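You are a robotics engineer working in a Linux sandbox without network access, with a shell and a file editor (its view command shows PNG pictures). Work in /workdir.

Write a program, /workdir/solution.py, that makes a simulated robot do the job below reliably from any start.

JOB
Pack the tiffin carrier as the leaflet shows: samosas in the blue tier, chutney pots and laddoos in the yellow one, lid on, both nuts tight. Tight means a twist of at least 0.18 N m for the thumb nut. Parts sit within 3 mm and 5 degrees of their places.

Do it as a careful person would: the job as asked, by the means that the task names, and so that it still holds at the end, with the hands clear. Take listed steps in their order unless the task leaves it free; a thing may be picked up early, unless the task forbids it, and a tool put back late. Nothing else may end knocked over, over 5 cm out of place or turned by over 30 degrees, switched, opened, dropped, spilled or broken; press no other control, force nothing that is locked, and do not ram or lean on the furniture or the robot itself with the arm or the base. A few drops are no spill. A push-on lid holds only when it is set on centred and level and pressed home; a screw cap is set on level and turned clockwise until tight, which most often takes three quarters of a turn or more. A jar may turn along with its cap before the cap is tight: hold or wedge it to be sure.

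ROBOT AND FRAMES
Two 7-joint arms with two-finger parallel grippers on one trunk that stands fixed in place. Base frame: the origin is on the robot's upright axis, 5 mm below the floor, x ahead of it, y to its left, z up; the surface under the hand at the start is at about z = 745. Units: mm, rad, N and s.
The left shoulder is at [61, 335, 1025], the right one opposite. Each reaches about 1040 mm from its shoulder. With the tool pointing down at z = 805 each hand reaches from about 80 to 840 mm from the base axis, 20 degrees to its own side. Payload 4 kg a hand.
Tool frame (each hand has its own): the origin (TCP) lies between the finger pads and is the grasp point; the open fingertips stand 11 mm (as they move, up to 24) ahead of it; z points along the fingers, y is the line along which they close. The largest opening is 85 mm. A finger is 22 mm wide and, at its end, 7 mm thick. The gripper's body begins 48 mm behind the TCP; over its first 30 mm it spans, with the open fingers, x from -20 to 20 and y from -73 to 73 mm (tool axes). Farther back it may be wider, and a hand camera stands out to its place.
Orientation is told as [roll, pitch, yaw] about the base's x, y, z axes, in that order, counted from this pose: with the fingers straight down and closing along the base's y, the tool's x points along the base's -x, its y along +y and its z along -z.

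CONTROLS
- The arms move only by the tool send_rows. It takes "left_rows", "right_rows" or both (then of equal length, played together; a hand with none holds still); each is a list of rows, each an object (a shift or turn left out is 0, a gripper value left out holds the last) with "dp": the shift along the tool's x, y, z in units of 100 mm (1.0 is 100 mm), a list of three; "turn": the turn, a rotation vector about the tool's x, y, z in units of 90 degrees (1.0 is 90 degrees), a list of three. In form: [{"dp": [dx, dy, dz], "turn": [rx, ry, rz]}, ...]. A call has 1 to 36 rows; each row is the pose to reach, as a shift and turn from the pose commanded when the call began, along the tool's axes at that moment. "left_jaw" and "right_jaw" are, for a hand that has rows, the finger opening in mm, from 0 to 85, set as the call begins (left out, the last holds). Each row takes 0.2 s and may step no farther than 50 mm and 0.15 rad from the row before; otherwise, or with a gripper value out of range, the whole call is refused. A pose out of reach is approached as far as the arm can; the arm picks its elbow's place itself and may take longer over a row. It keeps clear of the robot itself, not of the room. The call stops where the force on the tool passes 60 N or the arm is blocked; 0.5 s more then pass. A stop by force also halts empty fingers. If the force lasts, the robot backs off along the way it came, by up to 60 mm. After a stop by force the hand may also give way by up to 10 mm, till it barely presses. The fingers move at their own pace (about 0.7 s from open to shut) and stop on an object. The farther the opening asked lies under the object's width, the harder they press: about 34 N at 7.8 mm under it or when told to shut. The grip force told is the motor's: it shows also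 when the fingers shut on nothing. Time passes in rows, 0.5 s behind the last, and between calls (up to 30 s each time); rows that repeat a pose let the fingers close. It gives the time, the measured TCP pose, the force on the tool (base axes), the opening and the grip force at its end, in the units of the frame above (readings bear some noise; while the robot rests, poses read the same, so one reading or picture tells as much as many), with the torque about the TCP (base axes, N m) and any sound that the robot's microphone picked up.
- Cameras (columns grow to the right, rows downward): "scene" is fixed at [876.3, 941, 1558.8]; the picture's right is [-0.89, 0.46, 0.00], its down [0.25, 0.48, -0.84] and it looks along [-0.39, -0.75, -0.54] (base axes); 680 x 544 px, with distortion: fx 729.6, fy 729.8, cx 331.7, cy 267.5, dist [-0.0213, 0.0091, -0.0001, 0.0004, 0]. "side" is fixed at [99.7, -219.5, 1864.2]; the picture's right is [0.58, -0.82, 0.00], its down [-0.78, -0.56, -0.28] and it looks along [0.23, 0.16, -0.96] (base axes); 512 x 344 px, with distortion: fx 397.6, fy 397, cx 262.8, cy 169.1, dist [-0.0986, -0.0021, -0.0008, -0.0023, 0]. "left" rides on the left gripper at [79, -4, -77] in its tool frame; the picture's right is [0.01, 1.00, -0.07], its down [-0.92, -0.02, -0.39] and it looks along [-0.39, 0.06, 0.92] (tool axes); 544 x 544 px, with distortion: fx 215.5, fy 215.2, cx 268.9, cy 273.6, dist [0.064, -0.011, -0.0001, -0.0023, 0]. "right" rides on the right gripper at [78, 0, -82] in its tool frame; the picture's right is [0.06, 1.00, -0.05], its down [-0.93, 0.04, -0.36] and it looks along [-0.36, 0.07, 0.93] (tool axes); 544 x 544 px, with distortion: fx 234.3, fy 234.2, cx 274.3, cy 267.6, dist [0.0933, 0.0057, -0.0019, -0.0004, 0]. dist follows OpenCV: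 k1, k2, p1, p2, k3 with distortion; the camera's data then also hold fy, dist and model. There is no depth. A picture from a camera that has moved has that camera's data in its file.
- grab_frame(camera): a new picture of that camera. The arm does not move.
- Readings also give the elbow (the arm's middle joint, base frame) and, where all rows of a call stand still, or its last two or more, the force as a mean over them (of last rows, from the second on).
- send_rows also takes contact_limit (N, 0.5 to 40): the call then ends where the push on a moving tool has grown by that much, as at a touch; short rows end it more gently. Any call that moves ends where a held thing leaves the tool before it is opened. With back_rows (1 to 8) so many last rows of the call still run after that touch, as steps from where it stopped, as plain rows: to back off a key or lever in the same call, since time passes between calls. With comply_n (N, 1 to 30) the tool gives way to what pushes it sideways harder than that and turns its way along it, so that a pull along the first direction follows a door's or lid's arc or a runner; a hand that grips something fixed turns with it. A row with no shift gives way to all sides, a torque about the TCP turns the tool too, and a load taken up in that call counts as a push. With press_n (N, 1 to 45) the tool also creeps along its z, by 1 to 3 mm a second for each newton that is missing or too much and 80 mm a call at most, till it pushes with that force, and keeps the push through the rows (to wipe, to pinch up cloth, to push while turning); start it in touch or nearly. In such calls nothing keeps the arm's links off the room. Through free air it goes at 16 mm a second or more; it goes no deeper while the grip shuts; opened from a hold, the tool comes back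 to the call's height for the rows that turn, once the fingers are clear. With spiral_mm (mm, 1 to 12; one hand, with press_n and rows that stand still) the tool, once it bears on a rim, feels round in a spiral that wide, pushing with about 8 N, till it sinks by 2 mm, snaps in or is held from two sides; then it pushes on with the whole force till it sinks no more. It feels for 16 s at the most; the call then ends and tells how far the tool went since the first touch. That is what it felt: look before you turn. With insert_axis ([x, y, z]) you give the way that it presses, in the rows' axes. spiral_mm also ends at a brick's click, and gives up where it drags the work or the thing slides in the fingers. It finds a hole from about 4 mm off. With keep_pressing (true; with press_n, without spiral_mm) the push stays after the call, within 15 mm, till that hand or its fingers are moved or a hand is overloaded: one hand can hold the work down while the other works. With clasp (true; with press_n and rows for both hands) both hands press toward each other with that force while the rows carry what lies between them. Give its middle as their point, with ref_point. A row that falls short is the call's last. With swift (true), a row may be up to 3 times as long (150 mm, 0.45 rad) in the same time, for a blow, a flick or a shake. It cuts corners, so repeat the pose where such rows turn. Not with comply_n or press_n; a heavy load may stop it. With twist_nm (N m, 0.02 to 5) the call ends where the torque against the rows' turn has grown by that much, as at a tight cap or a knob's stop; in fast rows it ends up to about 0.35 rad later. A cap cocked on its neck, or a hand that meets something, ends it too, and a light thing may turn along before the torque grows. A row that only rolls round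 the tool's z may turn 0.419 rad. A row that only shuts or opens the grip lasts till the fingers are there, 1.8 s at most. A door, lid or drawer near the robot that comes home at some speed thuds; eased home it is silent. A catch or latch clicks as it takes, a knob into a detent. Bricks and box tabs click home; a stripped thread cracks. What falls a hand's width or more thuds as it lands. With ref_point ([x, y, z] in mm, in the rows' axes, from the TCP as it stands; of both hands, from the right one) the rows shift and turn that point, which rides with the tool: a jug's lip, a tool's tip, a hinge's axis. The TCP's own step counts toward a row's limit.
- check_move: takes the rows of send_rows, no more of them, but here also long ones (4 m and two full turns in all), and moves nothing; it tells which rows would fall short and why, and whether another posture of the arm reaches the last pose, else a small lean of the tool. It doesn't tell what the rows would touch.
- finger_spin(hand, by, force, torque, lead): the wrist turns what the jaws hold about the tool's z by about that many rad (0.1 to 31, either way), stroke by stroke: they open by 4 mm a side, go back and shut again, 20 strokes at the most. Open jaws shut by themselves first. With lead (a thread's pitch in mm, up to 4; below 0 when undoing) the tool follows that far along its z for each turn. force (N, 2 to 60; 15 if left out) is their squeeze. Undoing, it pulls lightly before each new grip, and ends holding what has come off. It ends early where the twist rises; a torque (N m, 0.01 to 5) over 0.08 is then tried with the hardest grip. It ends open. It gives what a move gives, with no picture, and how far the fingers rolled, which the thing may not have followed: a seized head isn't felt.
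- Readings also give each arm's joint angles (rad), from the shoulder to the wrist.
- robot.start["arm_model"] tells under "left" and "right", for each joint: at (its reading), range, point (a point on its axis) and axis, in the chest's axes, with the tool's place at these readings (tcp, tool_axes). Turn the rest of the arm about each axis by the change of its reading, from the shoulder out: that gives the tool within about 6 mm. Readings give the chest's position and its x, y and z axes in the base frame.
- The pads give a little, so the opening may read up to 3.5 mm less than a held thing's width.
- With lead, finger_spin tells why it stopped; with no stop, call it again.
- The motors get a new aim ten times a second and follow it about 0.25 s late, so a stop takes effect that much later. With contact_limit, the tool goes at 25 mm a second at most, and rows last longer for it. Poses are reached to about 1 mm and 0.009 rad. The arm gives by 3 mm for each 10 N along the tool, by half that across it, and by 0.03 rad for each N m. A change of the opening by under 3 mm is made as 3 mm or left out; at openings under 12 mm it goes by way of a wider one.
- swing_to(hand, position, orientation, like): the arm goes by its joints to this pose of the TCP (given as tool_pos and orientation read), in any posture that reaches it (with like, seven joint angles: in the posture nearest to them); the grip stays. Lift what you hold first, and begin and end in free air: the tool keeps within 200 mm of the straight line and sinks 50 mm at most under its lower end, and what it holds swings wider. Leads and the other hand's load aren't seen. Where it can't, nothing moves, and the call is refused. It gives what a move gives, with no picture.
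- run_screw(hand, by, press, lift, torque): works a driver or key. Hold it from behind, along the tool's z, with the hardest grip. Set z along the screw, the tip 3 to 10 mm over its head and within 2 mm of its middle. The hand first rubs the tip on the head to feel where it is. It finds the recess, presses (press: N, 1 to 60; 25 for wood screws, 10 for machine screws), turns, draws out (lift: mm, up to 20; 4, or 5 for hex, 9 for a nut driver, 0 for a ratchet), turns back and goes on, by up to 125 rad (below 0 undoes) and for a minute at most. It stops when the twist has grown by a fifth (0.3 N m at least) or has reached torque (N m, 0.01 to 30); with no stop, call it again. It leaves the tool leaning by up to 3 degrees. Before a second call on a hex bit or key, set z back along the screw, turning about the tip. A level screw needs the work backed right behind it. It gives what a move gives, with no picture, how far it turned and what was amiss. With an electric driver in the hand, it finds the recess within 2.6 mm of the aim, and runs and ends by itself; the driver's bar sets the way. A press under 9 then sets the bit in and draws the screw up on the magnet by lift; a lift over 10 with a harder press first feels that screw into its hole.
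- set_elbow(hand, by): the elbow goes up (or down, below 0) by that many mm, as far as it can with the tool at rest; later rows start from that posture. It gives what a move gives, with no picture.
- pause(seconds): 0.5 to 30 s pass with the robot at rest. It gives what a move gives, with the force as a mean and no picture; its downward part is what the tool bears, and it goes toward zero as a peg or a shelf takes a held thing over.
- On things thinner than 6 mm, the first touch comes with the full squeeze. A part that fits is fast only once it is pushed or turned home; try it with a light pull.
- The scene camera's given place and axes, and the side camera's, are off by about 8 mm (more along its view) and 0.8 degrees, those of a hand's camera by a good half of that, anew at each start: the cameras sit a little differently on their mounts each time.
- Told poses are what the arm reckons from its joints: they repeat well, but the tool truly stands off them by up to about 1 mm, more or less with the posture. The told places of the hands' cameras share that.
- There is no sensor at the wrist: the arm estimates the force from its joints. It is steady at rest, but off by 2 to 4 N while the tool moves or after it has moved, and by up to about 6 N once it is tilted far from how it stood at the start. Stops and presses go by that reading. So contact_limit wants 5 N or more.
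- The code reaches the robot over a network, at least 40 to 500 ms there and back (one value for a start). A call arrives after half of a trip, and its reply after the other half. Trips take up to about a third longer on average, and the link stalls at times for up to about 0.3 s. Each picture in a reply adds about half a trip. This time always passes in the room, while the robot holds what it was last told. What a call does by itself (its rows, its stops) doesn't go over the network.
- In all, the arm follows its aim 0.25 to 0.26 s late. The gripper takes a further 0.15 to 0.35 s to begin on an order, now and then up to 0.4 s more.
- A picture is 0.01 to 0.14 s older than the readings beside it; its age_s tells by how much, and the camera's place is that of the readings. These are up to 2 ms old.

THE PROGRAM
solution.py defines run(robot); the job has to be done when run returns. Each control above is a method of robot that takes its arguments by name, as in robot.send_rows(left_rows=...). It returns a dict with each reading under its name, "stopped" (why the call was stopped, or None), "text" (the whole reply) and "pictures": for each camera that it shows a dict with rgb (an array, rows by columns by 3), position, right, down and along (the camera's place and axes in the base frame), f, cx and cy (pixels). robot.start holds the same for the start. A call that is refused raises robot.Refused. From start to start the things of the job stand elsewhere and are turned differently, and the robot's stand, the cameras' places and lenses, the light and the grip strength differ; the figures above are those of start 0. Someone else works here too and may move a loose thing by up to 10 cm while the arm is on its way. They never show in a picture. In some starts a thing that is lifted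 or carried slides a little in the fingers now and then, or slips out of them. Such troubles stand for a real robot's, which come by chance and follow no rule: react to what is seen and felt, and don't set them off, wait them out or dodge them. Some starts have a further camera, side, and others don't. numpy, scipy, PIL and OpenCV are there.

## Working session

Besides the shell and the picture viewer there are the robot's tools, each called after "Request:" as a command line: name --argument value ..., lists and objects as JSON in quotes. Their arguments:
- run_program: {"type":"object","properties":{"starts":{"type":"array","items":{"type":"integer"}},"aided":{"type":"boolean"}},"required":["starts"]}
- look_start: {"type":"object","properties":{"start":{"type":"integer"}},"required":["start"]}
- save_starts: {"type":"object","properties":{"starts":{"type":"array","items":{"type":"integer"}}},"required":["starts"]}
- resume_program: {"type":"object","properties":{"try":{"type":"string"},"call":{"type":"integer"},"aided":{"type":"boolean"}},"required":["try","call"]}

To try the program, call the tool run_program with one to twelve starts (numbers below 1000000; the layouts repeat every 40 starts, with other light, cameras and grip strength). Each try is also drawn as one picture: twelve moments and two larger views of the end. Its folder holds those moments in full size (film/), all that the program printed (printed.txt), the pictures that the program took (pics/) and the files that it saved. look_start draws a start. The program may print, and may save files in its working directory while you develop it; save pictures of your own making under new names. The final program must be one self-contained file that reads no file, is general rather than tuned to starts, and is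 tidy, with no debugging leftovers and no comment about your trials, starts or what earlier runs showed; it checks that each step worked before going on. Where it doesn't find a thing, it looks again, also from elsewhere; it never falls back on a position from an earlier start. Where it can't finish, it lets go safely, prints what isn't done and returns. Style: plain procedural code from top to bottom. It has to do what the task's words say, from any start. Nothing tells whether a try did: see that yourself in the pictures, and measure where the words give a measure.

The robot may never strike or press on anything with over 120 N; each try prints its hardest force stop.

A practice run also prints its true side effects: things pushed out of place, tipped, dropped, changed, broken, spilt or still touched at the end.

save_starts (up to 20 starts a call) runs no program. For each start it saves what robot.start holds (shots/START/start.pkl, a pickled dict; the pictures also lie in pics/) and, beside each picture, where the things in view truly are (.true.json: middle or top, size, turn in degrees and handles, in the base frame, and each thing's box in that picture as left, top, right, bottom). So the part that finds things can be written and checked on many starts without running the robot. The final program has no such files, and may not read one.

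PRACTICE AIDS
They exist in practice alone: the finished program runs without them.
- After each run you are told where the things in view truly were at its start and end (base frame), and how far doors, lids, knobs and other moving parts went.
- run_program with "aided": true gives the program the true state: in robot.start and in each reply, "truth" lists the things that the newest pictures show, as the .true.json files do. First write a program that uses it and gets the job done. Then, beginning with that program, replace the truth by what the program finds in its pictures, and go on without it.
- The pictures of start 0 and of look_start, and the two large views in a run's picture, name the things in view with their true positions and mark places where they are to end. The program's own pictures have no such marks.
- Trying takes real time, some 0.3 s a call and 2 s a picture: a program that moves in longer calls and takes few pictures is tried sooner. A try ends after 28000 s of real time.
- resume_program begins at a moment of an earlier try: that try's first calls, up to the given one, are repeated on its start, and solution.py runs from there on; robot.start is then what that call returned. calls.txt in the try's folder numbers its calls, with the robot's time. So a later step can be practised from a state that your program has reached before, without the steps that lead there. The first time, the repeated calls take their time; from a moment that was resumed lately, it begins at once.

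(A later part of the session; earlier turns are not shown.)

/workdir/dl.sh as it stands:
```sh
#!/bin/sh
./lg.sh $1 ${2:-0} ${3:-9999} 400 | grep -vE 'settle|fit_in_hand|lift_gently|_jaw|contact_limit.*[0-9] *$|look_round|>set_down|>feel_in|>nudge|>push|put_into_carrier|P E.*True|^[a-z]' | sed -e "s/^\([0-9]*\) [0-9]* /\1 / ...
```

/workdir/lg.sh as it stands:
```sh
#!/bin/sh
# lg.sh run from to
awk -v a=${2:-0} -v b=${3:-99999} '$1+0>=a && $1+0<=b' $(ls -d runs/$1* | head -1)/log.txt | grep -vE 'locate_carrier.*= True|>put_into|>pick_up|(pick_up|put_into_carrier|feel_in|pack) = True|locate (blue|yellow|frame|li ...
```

Request:
run_program --starts '[39,74,75,76,77,115,250,257,267,268]' --aided true

```text
start 39: the program ran to its end; ended at 1981 s after 1306 calls; force stops 0; side effects: none; picture: runs/067_start39/film.png
truly, at the start (base frame, mm): tiffin frame middle [579.0, -104.0, 803.0], turned -94.0 degrees; blue tier middle [395.0, -359.0, 768.0], turned -9.0 degrees; yellow tier middle [593.0, -420.0, 768.0], turned 2.0 degrees; samosa middle [406.0, 24.0, 758.0], turned 11.0 degrees; samosa middle [401.0, -73.0, 758.0], turned -115.0 degrees; samosa middle [610.0, 90.0, 758.0], turned -82.0 degrees; samosa middle [408.0, -150.0, 758.0], turned 150.0 degrees; chutney pot middle [463.0, -104.0, 764.0], turned -17.0 degrees; laddoo middle [554.0, 252.0, 763.0], turned 60.0 degrees; chutney pot middle [416.0, 155.0, 764.0], turned -15.0 degrees; laddoo middle [485.0, 297.0, 763.0], turned -8.0 degrees; tiffin lid middle [674.0, 261.0, 768.0], turned 56.0 degrees; thumb nut middle [447.0, 81.0, 755.0], turned -127.0 degrees; thumb nut middle [691.0, -104.0, 755.0], turned 38.0 degrees; grey pastry board middle [532.0, -73.0, 744.0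], turned -97.0 degrees; tiffin carrier leaflet middle [874.0, -145.0, 877.0], turned -98.0 degrees
truly, at the end (base frame, mm): tiffin frame middle [565.0, -61.0, 803.0], turned -92.0 degrees; blue tier middle [565.0, -60.0, 776.0], turned 88.0 degrees; yellow tier middle [565.0, -60.0, 817.0], turned 88.0 degrees; samosa middle [533.0, -84.0, 770.0], turned 12.0 degrees; samosa middle [599.0, -36.0, 770.0], turned -166.0 degrees; samosa middle [596.0, -87.0, 770.0], turned -18.0 degrees; samosa middle [528.0, -24.0, 770.0], turned 44.0 degrees; chutney pot middle [596.0, -93.0, 817.0], turned 88.0 degrees; laddoo middle [534.0, -91.0, 817.0], turned 93.0 degrees; chutney pot middle [534.0, -26.0, 817.0], turned -7.0 degrees; laddoo middle [598.0, -30.0, 817.0], turned -18.0 degrees; tiffin lid middle [566.0, -60.0, 858.0], turned 88.0 degrees; thumb nut middle [568.0, 29.0, 851.0], turned 60.0 degrees; thumb nut middle [562.0, -151.0, 851.0], turned -39.0 degrees; grey pastry board middle [532.0, -73.0, 744.0], turned -97.0 degrees
The tiffin carrier is packed and both nuts are tight.
cpu 36 (-491.1, 1292) (424.0, 10) {'elbow!': 5, 'set_down': 1, 'settle': 19, 'nudge!': 1, 'look_round': 2, 'put_into_carrier!': 2, 'locate!': 5}

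start 74: the program ran to its end; ended at 1639 s after 1181 calls; force stops 0; side effects: none; picture: runs/067_start74/film.png
truly, at the start (base frame, mm): tiffin frame middle [702.0, -118.0, 794.0], turned 150.0 degrees; blue tier middle [557.0, -377.0, 761.0], turned 60.0 degrees; yellow tier middle [784.0, -416.0, 761.0], turned 68.0 degrees; samosa middle [521.0, 72.0, 751.0], turned -120.0 degrees; samosa middle [581.0, -42.0, 751.0], turned -12.0 degrees; samosa middle [530.0, -137.0, 751.0], turned 164.0 degrees; samosa middle [745.0, -258.0, 751.0], turned 153.0 degrees; chutney pot middle [507.0, -33.0, 757.0], turned -62.0 degrees; laddoo middle [555.0, 246.0, 756.0], turned 162.0 degrees; chutney pot middle [620.0, 286.0, 754.0], turned -76.0 degrees; laddoo middle [514.0, 148.0, 756.0], turned 98.0 degrees; tiffin lid middle [747.0, 148.0, 760.0], turned 137.0 degrees; thumb nut middle [685.0, -9.0, 748.0], turned -134.0 degrees; thumb nut middle [682.0, -247.0, 748.0], turned -150.0 degrees; grey pastry board middle [650.0, -121.0, 737.0], turned -92.0 degrees
truly, at the end (base frame, mm): tiffin frame middle [631.0, 16.0, 794.0], turned 61.0 degrees; blue tier middle [631.0, 17.0, 769.0], turned 61.0 degrees; yellow tier middle [785.0, -416.0, 761.0], turned 68.0 degrees; samosa middle [644.0, -29.0, 763.0], turned -163.0 degrees; samosa middle [643.0, 71.0, 763.0], turned -60.0 degrees; samosa middle [669.0, 34.0, 763.0], turned 48.0 degrees; samosa middle [609.0, 55.0, 765.0], turned 93.0 degrees; chutney pot middle [588.0, 141.0, 757.0], turned -17.0 degrees; laddoo middle [555.0, 246.0, 756.0], turned 162.0 degrees; chutney pot middle [621.0, 287.0, 753.0], turned -76.0 degrees; laddoo middle [514.0, 148.0, 756.0], turned 98.0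 degrees; tiffin lid middle [747.0, 148.0, 760.0], turned 137.0 degrees; thumb nut middle [699.0, -115.0, 748.0], turned -133.0 degrees; thumb nut middle [682.0, -246.0, 748.0], turned -150.0 degrees; grey pastry board middle [650.0, -121.0, 737.0], turned -92.0 degrees
Not done: the samosas in the blue tier; the yellow tier on the blue one; the chutney pots in the yellow tier; the laddoos in the yellow tier; the lid on; the nuts on their rods; both nuts tight
cpu 102 (-472.2, 650) (446.9, 1) {'elbow!': 2, 'set_down': 7, 'pick_up!': 3, 'settle': 6, 'locate!': 19, 'look_round': 3, 'unwind': 1, 'search!': 1, 'push!': 20, 'pack!': 1}

start 75: the program ran to its end; ended at 1955 s after 1313 calls; force stops 0; side effects: none; picture: runs/067_start75/film.png
truly, at the start (base frame, mm): tiffin frame middle [637.0, -149.0, 804.0], turned -90.0 degrees; blue tier middle [519.0, -424.0, 770.0], turned 22.0 degrees; yellow tier middle [710.0, -438.0, 770.0], turned 94.0 degrees; samosa middle [464.0, 12.0, 760.0], turned -130.0 degrees; samosa middle [497.0, -102.0, 760.0], turned -165.0 degrees; samosa middle [492.0, -253.0, 760.0], turned -108.0 degrees; samosa middle [784.0, -135.0, 754.0], turned -111.0 degrees; chutney pot middle [440.0, 212.0, 766.0], turned -10.0 degrees; laddoo middle [566.0, 22.0, 766.0], turned 109.0 degrees; chutney pot middle [537.0, 213.0, 766.0], turned -136.0 degrees; laddoo middle [471.0, 121.0, 766.0], turned -110.0 degrees; tiffin lid middle [647.0, 107.0, 770.0], turned 123.0 degrees; thumb nut middle [781.0, -232.0, 751.0], turned 103.0 degrees; thumb nut middle [575.0, -281.0, 757.0], turned 135.0 degrees; grey pastry board middle [599.0, -155.0, 746.0], turned -86.0 degrees
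truly, at the end (base frame, mm): tiffin frame middle [527.0, -102.0, 804.0], turned -91.0 degrees; blue tier middle [526.0, -102.0, 778.0], turned 89.0 degrees; yellow tier middle [527.0, -102.0, 818.0], turned 89.0 degrees; samosa middle [560.0, -137.0, 772.0], turned -135.0 degrees; samosa middle [551.0, -70.0, 772.0], turned 73.0 degrees; samosa middle [501.0, -70.0, 772.0], turned -76.0 degrees; samosa middle [493.0, -126.0, 772.0], turned 14.0 degrees; chutney pot middle [557.0, -133.0, 818.0], turned -91.0 degrees; chutney pot middle [495.0, -70.0, 818.0], turned -176.0 degrees; laddoo middle [556.0, -70.0, 818.0], turned -123.0 degrees; tiffin lid middle [527.0, -102.0, 859.0], turned 89.0 degrees; thumb nut middle [529.0, -14.0, 852.0], turned 10.0 degrees; thumb nut middle [526.0, -191.0, 852.0], turned 34.0 degrees; grey pastry board middle [599.0, -155.0, 746.0], turned -86.0 degrees
The tiffin carrier is packed and both nuts are tight.
cpu 51 (-487.1, 1267) (384.1, 12) {'elbow!': 4, 'set_down': 4, 'settle': 17, 'pick_up!': 8, 'search': 3}

start 76: the program ran to its end; ended at 1790 s after 1150 calls; force stops 0; side effects: none; picture: runs/067_start76/film.png
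truly, at the start (base frame, mm): tiffin frame middle [710.0, -57.0, 812.0], turned -74.0 degrees; blue tier middle [761.0, -353.0, 778.0], turned -70.0 degrees; yellow tier middle [581.0, -364.0, 778.0], turned -90.0 degrees; samosa middle [500.0, 87.0, 768.0], turned 136.0 degrees; samosa middle [541.0, -25.0, 768.0], turned 39.0 degrees; samosa middle [533.0, -96.0, 768.0], turned 159.0 degrees; samosa middle [548.0, -211.0, 768.0], turned -114.0 degrees; chutney pot middle [545.0, 317.0, 771.0], turned -160.0 degrees; laddoo middle [470.0, 353.0, 766.0], turned 73.0 degrees; chutney pot middle [559.0, 189.0, 773.0], turned -107.0 degrees; laddoo middle [542.0, 241.0, 773.0], turned -33.0 degrees; tiffin lid middle [723.0, 190.0, 777.0], turned -45.0 degrees; thumb nut middle [612.0, 115.0, 764.0], turned -131.0 degrees; thumb nut middle [854.0, -93.0, 757.0], turned -52.0 degrees; grey pastry board middle [652.0, -70.0, 753.0], turned -85.0 degrees
truly, at the end (base frame, mm): tiffin frame middle [608.0, 3.0, 812.0], turned -75.0 degrees; blue tier middle [608.0, 3.0, 785.0], turned -75.0 degrees; yellow tier middle [608.0, 4.0, 826.0], turned -75.0 degrees; samosa middle [623.0, 41.0, 779.0], turned 91.0 degrees; samosa middle [594.0, -35.0, 779.0], turned -89.0 degrees; samosa middle [651.0, -23.0, 779.0], turned -122.0 degrees; samosa middle [565.0, 29.0, 779.0], turned 61.0 degrees; chutney pot middle [647.0, -19.0, 826.0], turned -122.0 degrees; laddoo middle [564.0, 156.0, 775.0], turned -46.0 degrees; chutney pot middle [569.0, 26.0, 826.0], turned 127.0 degrees; laddoo middle [631.0, 42.0, 826.0], turned -24.0 degrees; tiffin lid middle [723.0, 190.0, 777.0], turned -45.0 degrees; thumb nut middle [612.0, 115.0, 764.0], turned -131.0 degrees; thumb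 nut middle [854.0, -93.0, 757.0], turned -52.0 degrees; grey pastry board middle [652.0, -70.0, 753.0], turned -85.0 degrees
Not done: the laddoos in the yellow tier; the lid on; the nuts on their rods; both nuts tight
cpu 66 (-444.0, 32) (473.9, 652) {'set_down': 4, 'settle': 11, 'nudge!': 1, 'elbow!': 9, 'search': 5, 'pack!': 1}

start 77: the program ran to its end; ended at 2021 s after 1136 calls; force stops 0; side effects: none; picture: runs/067_start77/film.png
truly, at the start (base frame, mm): tiffin frame middle [636.0, -85.0, 801.0], turned -180.0 degrees; blue tier middle [658.0, 262.0, 767.0], turned -15.0 degrees; yellow tier middle [594.0, -395.0, 767.0], turned 172.0 degrees; samosa middle [468.0, 236.0, 757.0], turned 37.0 degrees; samosa middle [550.0, 115.0, 757.0], turned 102.0 degrees; samosa middle [511.0, -106.0, 757.0], turned 2.0 degrees; samosa middle [580.0, -255.0, 757.0], turned 12.0 degrees; chutney pot middle [497.0, 143.0, 763.0], turned 132.0 degrees; laddoo middle [768.0, 95.0, 762.0], turned -94.0 degrees; chutney pot middle [676.0, 65.0, 763.0], turned 173.0 degrees; laddoo middle [574.0, 36.0, 762.0], turned -176.0 degrees; tiffin lid middle [770.0, -341.0, 767.0], turned 120.0 degrees; thumb nut middle [779.0, 44.0, 754.0], turned -46.0 degrees; thumb nut middle [734.0, -187.0, 754.0], turned 8.0 degrees; grey pastry board middle [639.0, -82.0, 743.0], turned -83.0 degrees
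truly, at the end (base frame, mm): tiffin frame middle [599.0, -18.0, 801.0], turned 119.0 degrees; blue tier middle [599.0, -18.0, 775.0], turned -61.0 degrees; yellow tier middle [599.0, -18.0, 816.0], turned -61.0 degrees; samosa middle [616.0, 19.0, 769.0], turned -135.0 degrees; samosa middle [562.0, -1.0, 769.0], turned -46.0 degrees; samosa middle [584.0, -54.0, 769.0], turned 42.0 degrees; samosa middle [648.0, -33.0, 769.0], turned -108.0 degrees; chutney pot middle [643.0, -30.0, 816.0], turned 116.0 degrees; laddoo middle [587.0, -61.0, 815.0], turned -165.0 degrees; chutney pot middle [555.0, -5.0, 816.0], turned 131.0 degrees; laddoo middle [611.0, 25.0, 815.0], turned -165.0 degrees; tiffin lid middle [599.0, -18.0, 857.0], turned 119.0 degrees; thumb nut middle [556.0, 60.0, 850.0], turned -73.0 degrees; thumb nut middle [643.0, -96.0, 850.0], turned -139.0 degrees; grey pastry board middle [639.0, -81.0, 743.0], turned -83.0 degrees
The tiffin carrier is packed and both nuts are tight.
cpu 32 (-512.1, 1122) (491.1, 556) {'elbow!': 5, 'set_down': 4, 'settle': 15, 'pick_up!': 1}

start 115: the program ran to its end; ended at 1576 s after 1075 calls; force stops 0; side effects: none; picture: runs/067_start115/film.png
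truly, at the start (base frame, mm): tiffin frame middle [637.0, -149.0, 804.0], turned -90.0 degrees; blue tier middle [519.0, -424.0, 770.0], turned 22.0 degrees; yellow tier middle [710.0, -438.0, 770.0], turned 94.0 degrees; samosa middle [464.0, 12.0, 760.0], turned -130.0 degrees; samosa middle [497.0, -102.0, 760.0], turned -165.0 degrees; samosa middle [492.0, -253.0, 760.0], turned -108.0 degrees; samosa middle [784.0, -135.0, 754.0], turned -111.0 degrees; chutney pot middle [440.0, 212.0, 766.0], turned -10.0 degrees; laddoo middle [566.0, 22.0, 766.0], turned 109.0 degrees; chutney pot middle [537.0, 213.0, 766.0], turned -136.0 degrees; laddoo middle [471.0, 121.0, 766.0], turned -110.0 degrees; tiffin lid middle [647.0, 107.0, 770.0], turned 123.0 degrees; thumb nut middle [781.0, -233.0, 751.0], turned 105.0 degrees; thumb nut middle [575.0, -281.0, 757.0], turned 135.0 degrees; grey pastry board middle [599.0, -155.0, 746.0], turned -86.0 degrees
truly, at the end (base frame, mm): tiffin frame middle [537.0, -96.0, 804.0], turned -91.0 degrees; blue tier middle [536.0, -95.0, 778.0], turned 89.0 degrees; yellow tier middle [537.0, -96.0, 818.0], turned 89.0 degrees; samosa middle [571.0, -132.0, 772.0], turned -136.0 degrees; samosa middle [513.0, -62.0, 772.0], turned -77.0 degrees; samosa middle [505.0, -120.0, 772.0], turned 13.0 degrees; samosa middle [572.0, -60.0, 772.0], turned -45.0 degrees; chutney pot middle [568.0, -127.0, 818.0], turned -16.0 degrees; laddoo middle [505.0, -126.0, 818.0], turned 107.0 degrees; laddoo middle [570.0, -64.0, 818.0], turned -124.0 degrees; tiffin lid middle [537.0, -96.0, 859.0], turned 90.0 degrees; thumb nut middle [538.0, -7.0, 852.0], turned 161.0 degrees; thumb nut middle [535.0, -184.0, 852.0], turned 34.0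 degrees; grey pastry board middle [599.0, -155.0, 746.0], turned -86.0 degrees
The tiffin carrier is packed and both nuts are tight.
cpu 39 (-537.1, 511) (441.1, 14) {'elbow!': 9, 'set_down': 6, 'settle': 16, 'locate!': 4, 'pick_up!': 8, 'look_round': 1, 'search': 1}

start 250: the program ran to its end; ended at 1841 s after 1198 calls; force stops 0; side effects: none; picture: runs/067_start250/film.png
truly, at the start (base frame, mm): tiffin frame middle [729.0, -93.0, 808.0], turned -97.0 degrees; blue tier middle [584.0, -344.0, 773.0], turned 15.0 degrees; yellow tier middle [830.0, -414.0, 773.0], turned 163.0 degrees; samosa middle [640.0, 76.0, 763.0], turned 164.0 degrees; samosa middle [593.0, -16.0, 763.0], turned -159.0 degrees; samosa middle [804.0, -295.0, 763.0], turned -153.0 degrees; samosa middle [566.0, -189.0, 763.0], turned 91.0 degrees; chutney pot middle [688.0, 309.0, 765.0], turned 60.0 degrees; laddoo middle [699.0, 162.0, 769.0], turned 64.0 degrees; chutney pot middle [638.0, 194.0, 769.0], turned -136.0 degrees; laddoo middle [644.0, 140.0, 769.0], turned -113.0 degrees; tiffin lid middle [814.0, 154.0, 773.0], turned -137.0 degrees; thumb nut middle [567.0, 192.0, 760.0], turned -173.0 degrees; thumb nut middle [755.0, -211.0, 760.0], turned 11.0 degrees; grey pastry board middle [695.0, -83.0, 748.0], turned -96.0 degrees
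truly, at the end (base frame, mm): tiffin frame middle [599.0, -18.0, 808.0], turned -98.0 degrees; blue tier middle [600.0, -17.0, 781.0], turned 82.0 degrees; yellow tier middle [599.0, -19.0, 822.0], turned -98.0 degrees; samosa middle [639.0, 14.0, 775.0], turned -53.0 degrees; samosa middle [561.0, -46.0, 775.0], turned 129.0 degrees; samosa middle [569.0, 24.0, 775.0], turned 37.0 degrees; samosa middle [620.0, -53.0, 775.0], turned 97.0 degrees; chutney pot middle [627.0, -55.0, 822.0], turned -117.0 degrees; laddoo middle [635.0, 8.0, 822.0], turned -68.0 degrees; chutney pot middle [572.0, 17.0, 822.0], turned 86.0 degrees; laddoo middle [564.0, -46.0, 822.0], turned -131.0 degrees; tiffin lid middle [599.0, -19.0, 863.0], turned -98.0 degrees; thumb nut middle [612.0, 71.0, 856.0], turned -116.0 degrees; thumb nut middle [587.0, -107.0, 856.0], turned 159.0 degrees
The tiffin carrier is packed and both nuts are tight.
cpu 32 (-466.9, 1184) (457.0, 12) {'elbow!': 5, 'set_down': 6, 'settle': 16, 'pick_up!': 2}

start 257: the program ran to its end; ended at 1593 s after 1219 calls; force stops 0; side effects: none; picture: runs/067_start257/film.png
truly, at the start (base frame, mm): tiffin frame middle [648.0, -176.0, 812.0], turned -74.0 degrees; blue tier middle [734.0, -450.0, 778.0], turned 71.0 degrees; yellow tier middle [545.0, -439.0, 778.0], turned 61.0 degrees; samosa middle [564.0, -7.0, 768.0], turned 45.0 degrees; samosa middle [479.0, -76.0, 768.0], turned 160.0 degrees; samosa middle [478.0, 41.0, 768.0], turned 19.0 degrees; samosa middle [479.0, -234.0, 768.0], turned 34.0 degrees; chutney pot middle [554.0, 242.0, 770.0], turned -129.0 degrees; laddoo middle [763.0, -57.0, 773.0], turned 126.0 degrees; chutney pot middle [434.0, 210.0, 774.0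], turned 26.0 degrees; laddoo middle [513.0, 179.0, 773.0], turned 64.0 degrees; tiffin lid middle [673.0, 105.0, 777.0], turned 54.0 degrees; thumb nut middle [779.0, -194.0, 765.0], turned 176.0 degrees; thumb nut middle [589.0, -314.0, 765.0], turned -4.0 degrees; grey pastry board middle [607.0, -165.0, 754.0], turned -83.0 degrees
truly, at the end (base frame, mm): tiffin frame middle [511.0, -122.0, 812.0], turned -73.0 degrees; blue tier middle [512.0, -122.0, 786.0], turned 108.0 degrees; yellow tier middle [512.0, -122.0, 827.0], turned 107.0 degrees; samosa middle [545.0, -147.0, 780.0], turned 121.0 degrees; samosa middle [499.0, -162.0, 780.0], turned -87.0 degrees; samosa middle [478.0, -98.0, 780.0], turned -59.0 degrees; chutney pot middle [553.0, -143.0, 827.0], turned -129.0 degrees; laddoo middle [491.0, -163.0, 826.0], turned 144.0 degrees; chutney pot middle [472.0, -102.0, 827.0], turned -18.0 degrees; laddoo middle [533.0, -83.0, 826.0], turned -11.0 degrees; tiffin lid middle [512.0, -123.0, 868.0], turned 108.0 degrees; thumb nut middle [849.0, -128.0, 763.0], turned -177.0 degrees; thumb nut middle [538.0, -208.0, 867.0], turned -4.0 degrees; grey pastry board middle [607.0, -165.0, 754.0], turned -83.0 degrees
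Not done: the nuts on their rods; both nuts tight
cpu 55 (-451.9, 34) (408.9, 695) {'elbow!': 3, 'set_down': 5, 'settle': 12, 'look_round': 1, 'set_down!': 1, 'search': 5, 'pack!': 1}

start 267: the program ran to its end; ended at 2243 s after 1591 calls; force stops 0; side effects: none; picture: runs/067_start267/film.png
truly, at the start (base frame, mm): tiffin frame middle [756.0, -221.0, 797.0], turned 132.0 degrees; blue tier middle [781.0, -438.0, 762.0], turned -132.0 degrees; yellow tier middle [579.0, -484.0, 762.0], turned -95.0 degrees; samosa middle [642.0, -3.0, 753.0], turned -78.0 degrees; samosa middle [578.0, -80.0, 753.0], turned -169.0 degrees; samosa middle [604.0, -160.0, 753.0], turned -100.0 degrees; samosa middle [547.0, -226.0, 753.0], turned 75.0 degrees; chutney pot middle [729.0, 7.0, 758.0], turned -94.0 degrees; laddoo middle [655.0, 117.0, 758.0], turned -110.0 degrees; chutney pot middle [580.0, 218.0, 758.0], turned 98.0 degrees; laddoo middle [686.0, 172.0, 758.0], turned 131.0 degrees; tiffin lid middle [814.0, 169.0, 762.0], turned 69.0 degrees; thumb nut middle [680.0, 252.0, 742.0], turned -86.0 degrees; thumb nut middle [798.0, -36.0, 749.0], turned 26.0 degrees; grey pastry board middle [683.0, -146.0, 738.0], turned -94.0 degrees
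truly, at the end (base frame, mm): tiffin frame middle [590.0, -20.0, 797.0], turned 117.0 degrees; blue tier middle [591.0, -20.0, 770.0], turned -63.0 degrees; yellow tier middle [591.0, -19.0, 812.0], turned -63.0 degrees; samosa middle [554.0, -3.0, 764.0], turned -48.0 degrees; samosa middle [577.0, -69.0, 764.0], turned 165.0 degrees; samosa middle [628.0, -38.0, 764.0], turned 131.0 degrees; samosa middle [599.0, 21.0, 764.0], turned 103.0 degrees; chutney pot middle [634.0, -33.0, 811.0], turned -83.0 degrees; chutney pot middle [548.0, -6.0, 811.0], turned 90.0 degrees; laddoo middle [605.0, 24.0, 811.0], turned 54.0 degrees; tiffin lid middle [591.0, -20.0, 853.0], turned 117.0 degrees; thumb nut middle [631.0, -100.0, 846.0], turned 113.0 degrees; thumb nut middle [549.0, 60.0, 846.0], turned -126.0 degrees; grey pastry board middle [683.0, -146.0, 738.0], turned -94.0 degrees
The tiffin carrier is packed and both nuts are tight.
cpu 34 (-510.9, 1101) (442.0, 10) {'elbow!': 4, 'set_down': 6, 'settle': 17}

start 268: the program ran to its end; ended at 1904 s after 1387 calls; force stops 0; side effects: none; picture: runs/067_start268/film.png
truly, at the start (base frame, mm): tiffin frame middle [687.0, -107.0, 795.0], turned 8.0 degrees; blue tier middle [575.0, -438.0, 761.0], turned -38.0 degrees; yellow tier middle [768.0, -402.0, 761.0], turned 29.0 degrees; samosa middle [564.0, 3.0, 751.0], turned -79.0 degrees; samosa middle [679.0, -287.0, 751.0], turned -167.0 degrees; samosa middle [540.0, -154.0, 751.0], turned 10.0 degrees; samosa middle [497.0, -250.0, 751.0], turned 98.0 degrees; chutney pot middle [555.0, -88.0, 756.0], turned -92.0 degrees; laddoo middle [447.0, 186.0, 756.0], turned 40.0 degrees; chutney pot middle [558.0, 201.0, 756.0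], turned 166.0 degrees; laddoo middle [537.0, 292.0, 749.0], turned 172.0 degrees; tiffin lid middle [715.0, 128.0, 760.0], turned -25.0 degrees; thumb nut middle [826.0, -31.0, 740.0], turned 117.0 degrees; thumb nut middle [619.0, -267.0, 748.0], turned 103.0 degrees; grey pastry board middle [636.0, -140.0, 736.0], turned -85.0 degrees
truly, at the end (base frame, mm): tiffin frame middle [589.0, 21.0, 795.0], turned 115.0 degrees; blue tier middle [588.0, 21.0, 768.0], turned -65.0 degrees; yellow tier middle [589.0, 21.0, 809.0], turned 115.0 degrees; samosa middle [634.0, 5.0, 763.0], turned -109.0 degrees; samosa middle [604.0, 67.0, 763.0], turned -20.0 degrees; samosa middle [542.0, 38.0, 763.0], turned 70.0 degrees; samosa middle [572.0, -25.0, 763.0], turned 159.0 degrees; chutney pot middle [547.0, 36.0, 809.0], turned -9.0 degrees; chutney pot middle [631.0, 6.0, 809.0], turned 107.0 degrees; laddoo middle [604.0, 64.0, 808.0], turned -129.0 degrees; tiffin lid middle [588.0, 21.0, 849.0], turned -64.0 degrees; thumb nut middle [627.0, -59.0, 843.0], turned 8.0 degrees; thumb nut middle [551.0, 101.0, 843.0], turned 128.0 degrees; grey pastry board middle [636.0, -140.0, 736.0], turned -85.0 degrees
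The tiffin carrier is packed and both nuts are tight.
cpu 37 (-473.8, 424) (415.8, 11) {'elbow!': 10, 'set_down': 5, 'settle': 16, 'pick_up!': 2, 'look_round': 1}
```

```bash
cd /workdir; ./dl.sh 067_start74 30 760 190 | head -120
```

```text
41 p18 first_look = None scale 1.015 board 740.5
41 p18 plan samosa[579 -47 740] y78 t0 s0.94 E[-0 -0 0 0 0 ] [8] = way(right c28 samosa lean0.20 to board[555 -218 740]) 
47 p20 locate samosa[580 -47 741] y78 t0 s0.93 E[0 0 0 0 0 ] [2] = True 
75 p23 . r lim7 [557.8, -211.5, 804] F [-1.8, -0.2, 0] T 0.04 w 44 0 STOP 5 (right hand): contact
81 p25 locate samosa[555 -218 781] y33 t0 s0.95 E[0 -0 -0 -0 0 ] [2] = True 
81 p25 set_down = True 
81 p25 plan pot[507 -33 740] y0 t0 s0.83 E[0 -0 -0 0 0 ] [8] = way(left c21 pot lean0.00 to board[587 142 740]) 
86 p27 locate pot[507 -33 740] y0 t0 s0.85 E[0 0 -0 0 0 ] [2] = True 
157 p32 locate pot[588 140 741] y45 t0 s0.86 E[0 -0 -0 0 0 ] [2] = True 
157 p32 set_down = True 
157 p32 plan frame[702 -118 741 ] y150 t0 s0.75 E[0 -0 0 0 0 ] [1] = way(right c23 frame lean0.00 to board[587 -26 740]) 
165 p35 locate frame[702 -118 741] y150 t0 s0.80 E[0 -0 1 0 0 ] [3] = True 
179 p38 locate frame[588 -26 741] y90 t0 s0.77 E[0 0 1 0 0 ] [2] = True 
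179 p38 set_down = True 
179 p38 plan samosa[532 -131 741] y14 t0 s0.95 E[0 -0 0 0 0 ] [8] = way(right c61 samosa lean0.20 to board[643 -178 740]) 
184 p40 locate samosa[532 -131 741] y14 t0 s0.96 E[0 -0 1 0 0 ] [2] = True 
244 p45 locate samosa[642 -177 741 ] y-166 t0 s0.89 E[0 -0 0 0 0 ] [2] = True 
244 p45 set_down = True 
244 p45 plan nut[684 -9 740] y-0 t0 s0.86 E[-0 -0 -0 0 0 ] [8] = way(right c53 nut lean0.20 to board[699 -114 740]) 
248 p47 locate nut[685 -9 741] y0 t0 s0.95 E[0 -0 0 0 0 ] [2] = True 
262 p50 locate nut[699 -115 740] y-0 t0 s0.97 E[0 -0 -0 0 0 ] [2] = True 
262 p50 set_down = True 
262 p50 >pack blue
262 p50 plan blue[558 -377 741] y60 t0 s0.69 E[-8 -86 0 0 0 ] [1] = way(right c20 cross lean0.00 to frame[588 -26 748]) 
267 p52 inspect right = True REL aim[86 -20 120] fall[-0 0 0]
273 p55 locate blue[567 -291 741] y59 t0 s0.66 E[1 -0 0 -0 0 ] [3] = True 
273 p55 pick_up = False 
273 p55 plan blue[567 -291 741] y59 t0 s0.66 E[1 -0 0 -0 0 ] [1] = way(right c27 cross lean0.00 to frame[588 -27 749]) 
277 p57 inspect right = True 
283 p60 locate blue[566 -291 741] y59 t0 s0.67 E[0 -0 0 -0 0 ] [3] = True 
304 p63 locate blue[588 -26 749] y90 t0 s0.75 E[0 -0 0 0 0 ] [2] = True 
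304 p63 inspect_part right blue[588 -26 749] y90 t0 s0.75P E[0 -0 0 0 0 ] = None 
304 p63 >pack samosa
304 p63 plan samosa[515 75 741 ] y89 t0 s0.95 E[-0 0 0 -0 0 ] [4] = way(right c69 samosa lean0.00 to blue[619 -56 753]) 
308 p65 locate samosa[516 75 741] y89 t0 s0.94 E[0 0 1 -0 0 ] [2] = True 
361 p72 locate samosa[617 -55 753] y76 t0 s0.90 E[0 0 0 0 0 ] [2] = True 
361 p72 inspect right = True [-1 -0 0]P REL aim[0 0 -7] fall[1 0 7]
361 p72 plan samosa[642 -177 741 ] y-166 t0 s0.89 E[0 -0 0 0 0 ] [3] = way(right c63 samosa lean0.00 to blue[558 3 753 ]) 
366 p74 locate samosa[642 -177 740] y-165 t0 s0.91 E[0 -0 0 0 0 ] [2] = True 
400 p81 locate samosa[559 2 772] y133 t27 s0.90 E[0 0 -0 0 27 ] [2] = True 
400 p81 locate samosa[561 -17 774] y67 t9 s0.81 E[2 -14 3 54 27 ] [2] = False 
408 p84 locate samosa[561 -17 740] y67 t9 s0.81 E[2 -14 -31 54 27 ] [3] = False 
408 p84 forget samosa[561 -17 835] y67 t9 s0.81 E[2 -14 63 54 27 ] = None 
408 p84 detect_leaning samosa [3] = None pot[619 280 738] y0 t20 s0.79 E[0 -0 -0 0 16 ]
408 p84 inspect right = True [-2 0 19]- [-1 -0 -0]P REL aim[0 1 -10 ] fall[1 0 -9]
408 p84 plan samosa[559 2 772] y133 t27 s0.90 E[0 0 -0 0 27 ] [8] = way(right c99 samosa lean0.49 to board[547 -186 740]) 
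413 p86 locate samosa[559 1 770] y133 t26 s0.90 E[0 -0 -1 0 27 ] [2] = True 
476 p87 ELBOW right [254.1, -89.0, 1310] [265.9, -154.0, 1347] [0.731, 0.689, 0.621] [-0 -0 -0]
476 p87 . r {'hand': 'right', 'by': 43.1} [546.3, -155.2, 910] F [-0.9, -1.0, -1] T 0.12 w 44 0 
487 p91 locate samosa[548 -187 740] y-95 t0 s0.95 E[0 0 0 -0 0 ] [2] = True 
487 p91 set_down = True 
487 p91 plan samosa[548 -187 740] y-95 t0 s0.95 E[0 0 0 -0 0 ] [3] = way(right c48 samosa lean0.00 to blue[617 4 753]) 
491 p93 locate samosa[547 -187 741] y-95 t0 s0.95 E[0 0 1 -0 0 ] [2] = True 
527 p100 locate samosa[618 5 753] y-73 t0 s0.89 E[1 -0 0 -0 0 ] [2] = True 
527 p100 inspect right = True [1 -0 -0]P [-1 -0 -0]P REL aim[-0 -0 -6] fall[-0 0 6]
527 p100 plan samosa[749 -252 740] y2 t0 s0.85 E[1 0 -0 -0 0 ] [2] = way(right c60 samosa lean0.00 to blue[557 4 753]) 
532 p102 locate samosa[748 -252 741] y2 t0 s0.95 E[0 0 0 -0 0 ] [2] = True 
569 p109 locate samosa[557 4 753] y-104 t0 s0.80 E[-2 -15 0 -49 0 ] [2] = False 
577 p112 locate samosa[557 4 740] y-104 t0 s0.80 E[-2 -15 -12 -49 0 ] [3] = False 
577 p112 forget samosa[557 4 835] y-104 t0 s0.80 E[0 11 69 28 46 ] = None 
577 p112 detect_leaning samosa [3] = None samosa[561 1 768] y-6 t51 s0.79 E[2 -0 -2 6 46 ]
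577 p112 inspect right = True [1 -0 -0]P [-1 -0 -0]P [-5 -0 15]- REL aim[0 0 -8] fall[0 0 -74]
577 p112 plan samosa[561 1 768] y-6 t51 s0.79 E[2 -0 -2 6 46 ] [8] = way(right c111 samosa lean0.26 to board[547 -186 740]) 
581 p114 locate samosa[561 1 767] y-7 t47 s0.68 E[2 1 -2 5 46 ] [2] = True 
651 p117 . r {'hand': 'right', 'position': [450.0, -360.0, 1030], 'orientation': [0, 0, -3], 'like': [0, 0.25, 0, 1.65, 0, 1.25, 0.14159265358979312]} [449.9, -360.2, 1030] F [-1.3, -1.3, 0]
651 p117 unwind right = None 
655 p119 locate samosa[547 -186 740] y130 t0 s0.95 E[1 0 0 -0 0 ] [2] = True 
655 p119 set_down = True 
655 p119 plan samosa[547 -186 740] y130 t0 s0.95 E[1 0 0 -0 0 ] [2] = way(right c66 samosa lean0.00 to blue[557 4 753]) 
660 p121 locate samosa[547 -185 740] y130 t0 s0.94 E[0 0 0 -0 0 ] [2] = True 
694 p128 locate samosa[557 4 753] y135 t0 s0.81 E[-2 8 -5 15 42 ] [2] = False 
702 p131 locate samosa[557 4 740] y135 t0 s0.81 E[-2 8 -18 15 42 ] [3] = False 
702 p131 forget samosa[557 4 835] y135 t0 s0.81 E[-2 8 77 15 42 ] = None 
702 p131 detect_leaning samosa [3] = None pot[619 280 738] y0 t20 s0.79 E[-0 -1 -0 0 16 ]
702 p131 inspect right = True [0 -0 -0]P [-0 -0 -0 ]P REL aim[0 0 -7] fall[0 0 -74]
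702 p131 >search samosa
723 p139 detect_leaning samosa [8] = None pot[619 280 738] y0 t20 s0.79 E[-0 -1 -0 0 16 ]
743 p147 detect_leaning samosa [16] = None pot[619 280 738] y0 t20 s0.79 E[-0 -1 -0 0 16 ]
```

```bash
cd /workdir && grep -n ">pack laddoo" runs/067_start76/log.txt; awk '/>pack laddoo/{f=1} f' runs/067_start76/log.txt | grep -vE "_jaw|contact_limit|ELBOW" | cut -c1-190 | uniq | head -48; echo; awk '/>pack nut/{f=1} f' runs/067_start257/log.txt | grep -vE "_jaw|contact_limit|ELBOW" | cut -c1-190 | uniq | sed -n 17,42p
```

```text
264:610 796 p114 >pack laddoo
610 796 p114 >pack laddoo
610 796 p114   plan laddoo[542.2 240.5 756.8] y0.0 t0.0 s0.94 E[ 0.2 -0.5 -0.2  0.   0. ] [2] = way(left c15 laddoo lean0.00 to yellow[630.2  41.6 810. ]) 
610 796 p114   >pick_up laddoo[542.2 240.5 756.8] y0.0 t0.0 s0.94 E[ 0.2 -0.5 -0.2  0.   0. ] way(left c15 laddoo lean0.00 to yellow[630.2  41.6 810. ])
614 802 p116     locate laddoo[542.  240.4 757.1] y0.0 t0.0 s0.96 E[ 0.  -0.6  0.   0.   0. ] [2] = True 
630 819 p116     lift_gently left 36.25180361970265 = [2] D0.25 1.1 L0.86
632 820 p117     fit_in_hand left [1] = None laddoo[543.1 239.6 793.2] y0.0 t0.3 s0.93 E[ 0.  -0.4  0.2  0.   0. ] in[ 0.6  0.2 32.1]
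632 820 p117   pick_up = True 
632 820 p117   >put_into_carrier way(left c15 laddoo lean0.00 to yellow[630.2  41.6 810. ])
638 826 p120     fit_in_hand left [1] = None laddoo[670.1  37.8 898.3] y8.5 t0.3 s0.90 E[ 0.  -0.1  0.3  0.   0. ] in[ 0.6 -0.1 32.1]
638 826 p120     fit_in_hand left [2] = None laddoo[670.1  37.6 898.4] y8.5 t0.3 s0.92 E[ 0.  -0.3  0.4  0.   0. ] in[ 0.8 -0.2 32. ]
638 826 p120       locate yellow[608.5   3.2 806.1] y105.5 t0.0 s0.72P E[ 0.5 -0.8  0.6  0.5  0. ] [2] = True 
638 826 p120     locate_carrier [2] = True frame[608.5   3.3 757.2] y105.2 t0.0 s0.79P E[ 0.5  0.3 -0.3  0.2  0. ]
640 828 p121     fit_in_hand left [1] = None laddoo[631.1  41.8 836.7] y8.5 t0.3 s0.83 E[ 0.  -1.2  0.7  0.   0. ] in[ 1.2  0.1 32. ]
644 835 p121     settle left [631.   42.8 853.8]  20 = None e[ 0.1 -0.4  0.1] [-3.4 -6.1  1. ]
647 840 p121   put_into_carrier = True 
651 844 p123       locate yellow[608.5   3.4 806. ] y105.5 t0.0 s0.73P E[ 0.5 -0.6  0.6  0.5  0. ] [2] = True 
651 844 p123     locate_carrier [2] = True frame[608.3   3.3 757.3] y105.4 t0.0 s0.79P E[ 0.3  0.3 -0.2  0.4  0. ]
651 844 p123     locate laddoo[631.   41.8 809.9] y8.5 t0.4 s0.89 E[-0.1 -0.1 -0.2  0.   0. ] [2] = True 
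651 844 p123     locate pot[569.7  26.  810.1] y-125.4 t0.0 s0.80P E[0.7 0.  0.3 0.  0. ] [2] = True 
651 844 p123     locate pot[647.8 -19.3 809.7] y36.8 t0.0 s0.78P E[ 0.8 -0.3 -0.1  0.   0. ] [2] = True 
651 844 p123   inspect left = True [ 0.1 -0.6 -0.4]P [ 0.1 -0.5 -0.2]P [ 0.6 -0.4 -0.5]P REL aim[ 0.5  0.6 -0.5] fall[-0.6  0.   0.9]
655 849 p124   . l {'hand': 'left', 'by': 21.2} [425.7, 329.2, 929.1] F [1.0, -1.8, -1.2] T -0.06  w 70.3 0.1 
665 872 p129   locate laddoo[470.1 351.8 752.4] y-0.0 t0.0 s0.81 E[  0.1  -1.2   2.4   0.  139. ] [6] = True 
665 872 p129   find_lie laddoo[470.4 341.9 778.1] y9.9 t138.0 s0.81 E[  0.1  -0.5   0.2   0.  139. ] [6] = None 
665 872 p129   plan laddoo[470.4 341.9 778.1] y9.9 t138.0 s0.81 E[  0.1  -0.5   0.2   0.  139. ] [8] = way(left c29 laddoo lean0.30 to board[536.  155.  756.7]) 
665 872 p129   >pick_up laddoo[470.4 341.9 778.1] y9.9 t138.0 s0.81 E[  0.1  -0.5   0.2   0.  139. ] way(left c29 laddoo lean0.30 to board[536.  155.  756.7])
669 879 p131     locate laddoo[470.6 342.3 778.2] y9.9 t138.0 s0.96 E[  0.2  -0.1   0.3   0.  139. ] [2] = True 
721 933 p131     lift_gently left 36.25180361970265 = [2] D0.70 0.1 0.2 0.1 0.3 0.1 0.0 1.0 L0.81
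723 935 p132     fit_in_hand left [1] = None laddoo[471.6 342.4 814.2] y9.9 t138.2 s0.98 E[  0.3   0.    0.3   0.  139. ] in[-12.9  -0.1   9.4]
723 935 p132   pick_up = True 
723 935 p132   >set_down way(left c29 laddoo lean0.30 to board[536.  155.  756.7])
726 943 p133     fit_in_hand left [1] = None laddoo[538.  154.4 814.3] y-92.3 t66.1 s0.98 E[-0.4 -1.1 -0.3  0.  67. ] in[-12.4   0.3  10. ]
727 943 p134     fit_in_hand left [1] = None laddoo[538.  154.4 814.3] y-92.3 t66.1 s0.98 E[-0.4 -1.1 -0.3  0.  67. ] in[-12.4   0.3  10. ]
735 956 p135     . l {'hand': 'left', 'by': 52.3} [498.0, 87.0, 929.1] F [-1.9, -1.1, 0.9] T -0.1  w 40.3 0.1 
737 959 p136     locate laddoo[549.  154.2 768.8] y-92.3 t66.1 s0.78 E[ -0.5  -1.2   0.3   0.  103. ] [2] = True 
737 959 p136   set_down = True 
739 962 p136   . l {'hand': 'left', 'by': 33.9} [503.8, 183.0, 930.0] F [-0.3, -1.5, -0.8] T -0.22  w 70.3 0.0 
743 969 p137   . l {'hand': 'left', 'by': 32.1} [513.6, 151.8, 929.5] F [-1.2, -2.0, -0.8] T -0.12  w 70.3 0.1 
753 992 p142   locate laddoo[549.1 154.7 769.3] y-92.3 t66.1 s0.75 E[ -0.3  -0.8   0.8   0.  103. ] [6] = True 
753 992 p142   find_lie laddoo[548.1 155.2 778.4] y-88.2 t102.0 s0.75 E[ -0.3  -0.8   0.1   0.  103. ] [6] = None 
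753 992 p142   plan laddoo[548.1 155.2 778.4] y-88.2 t102.0 s0.75 E[ -0.3  -0.8   0.1   0.  103. ] [8] = None 
768 1026 p148   locate laddoo[548.2 155.1 778.2] y-88.2 t102.0 s0.89 E[ -0.2  -0.9  -0.2   0.  103. ] [6] = True 
768 1026 p148   find_lie laddoo[548.2 154.3 778.2] y-84.7 t102.0 s0.89 E[ -0.2  -0.8  -0.2   0.  103. ] [6] = None 
768 1026 p148   plan laddoo[548.2 154.3 778.2] y-84.7 t102.0 s0.89 E[ -0.2  -0.8  -0.2   0.  103. ] [8] = None 
783 1060 p154   locate laddoo[548.3 154.3 778.1] y-84.7 t102.0 s0.88 E[ -0.1  -0.8  -0.3   0.  103. ] [6] = True 
783 1060 p154   find_lie laddoo[548.2 155.2 778. ] y-88.9 t102.0 s0.88 E[ -0.1  -0.8  -0.3   0.  103. ] [6] = None 
783 1060 p154   plan laddoo[548.2 155.2 778. ] y-88.9 t102.0 s0.88 E[ -0.1  -0.8  -0.3   0.  103. ] [8] = None 
783 1060 p154   forget laddoo[548.2 155.2 778. ] y-88.9 t102.0 s0.88 E[ -0.1  -0.8  -0.3   0.  103. ] = None 

1096 1417 p154   inspect right = True [-0.9 -0.2 -0.4]P REL aim[ 0.  -0.5  0.6] fall[ 0.8  0.1 -0.2]
1096 1417 p154   plan nut[ 779.1 -193.1  757. ] y0.0 t0.0 s0.70 E[ 0.1  0.9 -0.7  0.   0. ] [1] = None 
1096 1417 p154   plan nut[ 779.1 -193.1  757. ] y0.0 t0.0 s0.70 E[ 0.1  0.9 -0.7  0.   0. ] [8] = way(right c32 nut lean0.20 to board[608.   37.  757.1]) 
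1096 1417 p154   >pick_up nut[ 779.1 -193.1  757. ] y0.0 t0.0 s0.70 E[ 0.1  0.9 -0.7  0.   0. ] way(right c32 nut lean0.20 to board[608.   37.  757.1])
1101 1425 p156     locate nut[ 779.3 -193.8  756.4] y0.0 t0.0 s0.86 E[ 0.3  0.2 -1.3  0.   0. ] [2] = True 
1105 1433 p156   pick_up = True 
1105 1433 p156   >set_down way(right c32 nut lean0.20 to board[608.   37.  757.1])
1106 1433 p156     . r {} [773.5, -194.6, 930.4] F [-0.1, -0.2, 1.3] T -0.01  w 21.7 0.1 heard: thud stopped in row 6 (right hand): the held thing left the tool; the commanded pose is now th
1106 1435 p156     SHORT right [605.9  33.6 830.7] [ 773.5 -194.6  930.4] [  -3.    -1.  -777.4] [0.361, 1.019, 0.637, 0.672, -0.579, 1.36, 0.265] True 2.67
1113 1446 p159     look_round right [ 777.3 -193.7  901.8] = [3] 
1113 1446 p159     locate nut[ 850.2 -134.6  761.3] y3.6 t90.0 s0.71 E[ 0.7  0.7 -1.7  0.  90. ] [3] = True 
1113 1446 p159   set_down = False 
1113 1446 p159   plan nut[ 850.2 -134.6  761.3] y3.6 t90.0 s0.71 E[ 0.7  0.7 -1.7  0.  90. ] [8] = None 
1113 1446 p159   forget nut[ 850.2 -134.6  761.3] y3.6 t90.0 s0.71 E[ 0.7  0.7 -1.7  0.  90. ] = None 
1113 1446 p159   >search nut
1134 1473 p167       locate lid[ 511.9 -122.7  847.7] y107.6 t0.0 s0.77P E[-0.1  0.3  0.1 -0.4  0. ] [8] = True 
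1134 1473 p167     locate_carrier [8] = True frame[ 511.6 -122.4  757.2] y107.1 t0.0 s0.76P E[ 0.6 -0.4  0.3  0.1  0. ]
1134 1473 p167   search = True 
1134 1473 p167   plan nut[ 849.5 -135.1  763.5] y2.6 t90.0 s0.70 E[ 0.2  0.1  0.5  0.  90. ] [8] = None 
1134 1473 p167   forget nut[ 849.5 -135.1  763.5] y2.6 t90.0 s0.70 E[ 0.2  0.1  0.5  0.  90. ] = None 
1134 1473 p167   >search nut
1154 1500 p175       locate lid[ 512.  -122.6  847.7] y107.6 t0.0 s0.75P E[-0.   0.4  0.  -0.4  0. ] [8] = True 
1154 1500 p175     locate_carrier [8] = True frame[ 511.7 -122.4  757.6] y107.5 t0.0 s0.76P E[ 0.7 -0.4  0.7  0.5  0. ]
1154 1500 p175   search = True 
1154 1500 p175   plan nut[ 848.7 -134.9  763.6] y0.4 t90.0 s0.63 E[-0.3  0.4  0.6  0.  90. ] [8] = None 
1154 1500 p175   forget nut[ 848.7 -134.9  763.6] y0.4 t90.0 s0.63 E[-0.3  0.4  0.6  0.  90. ] = None 
```

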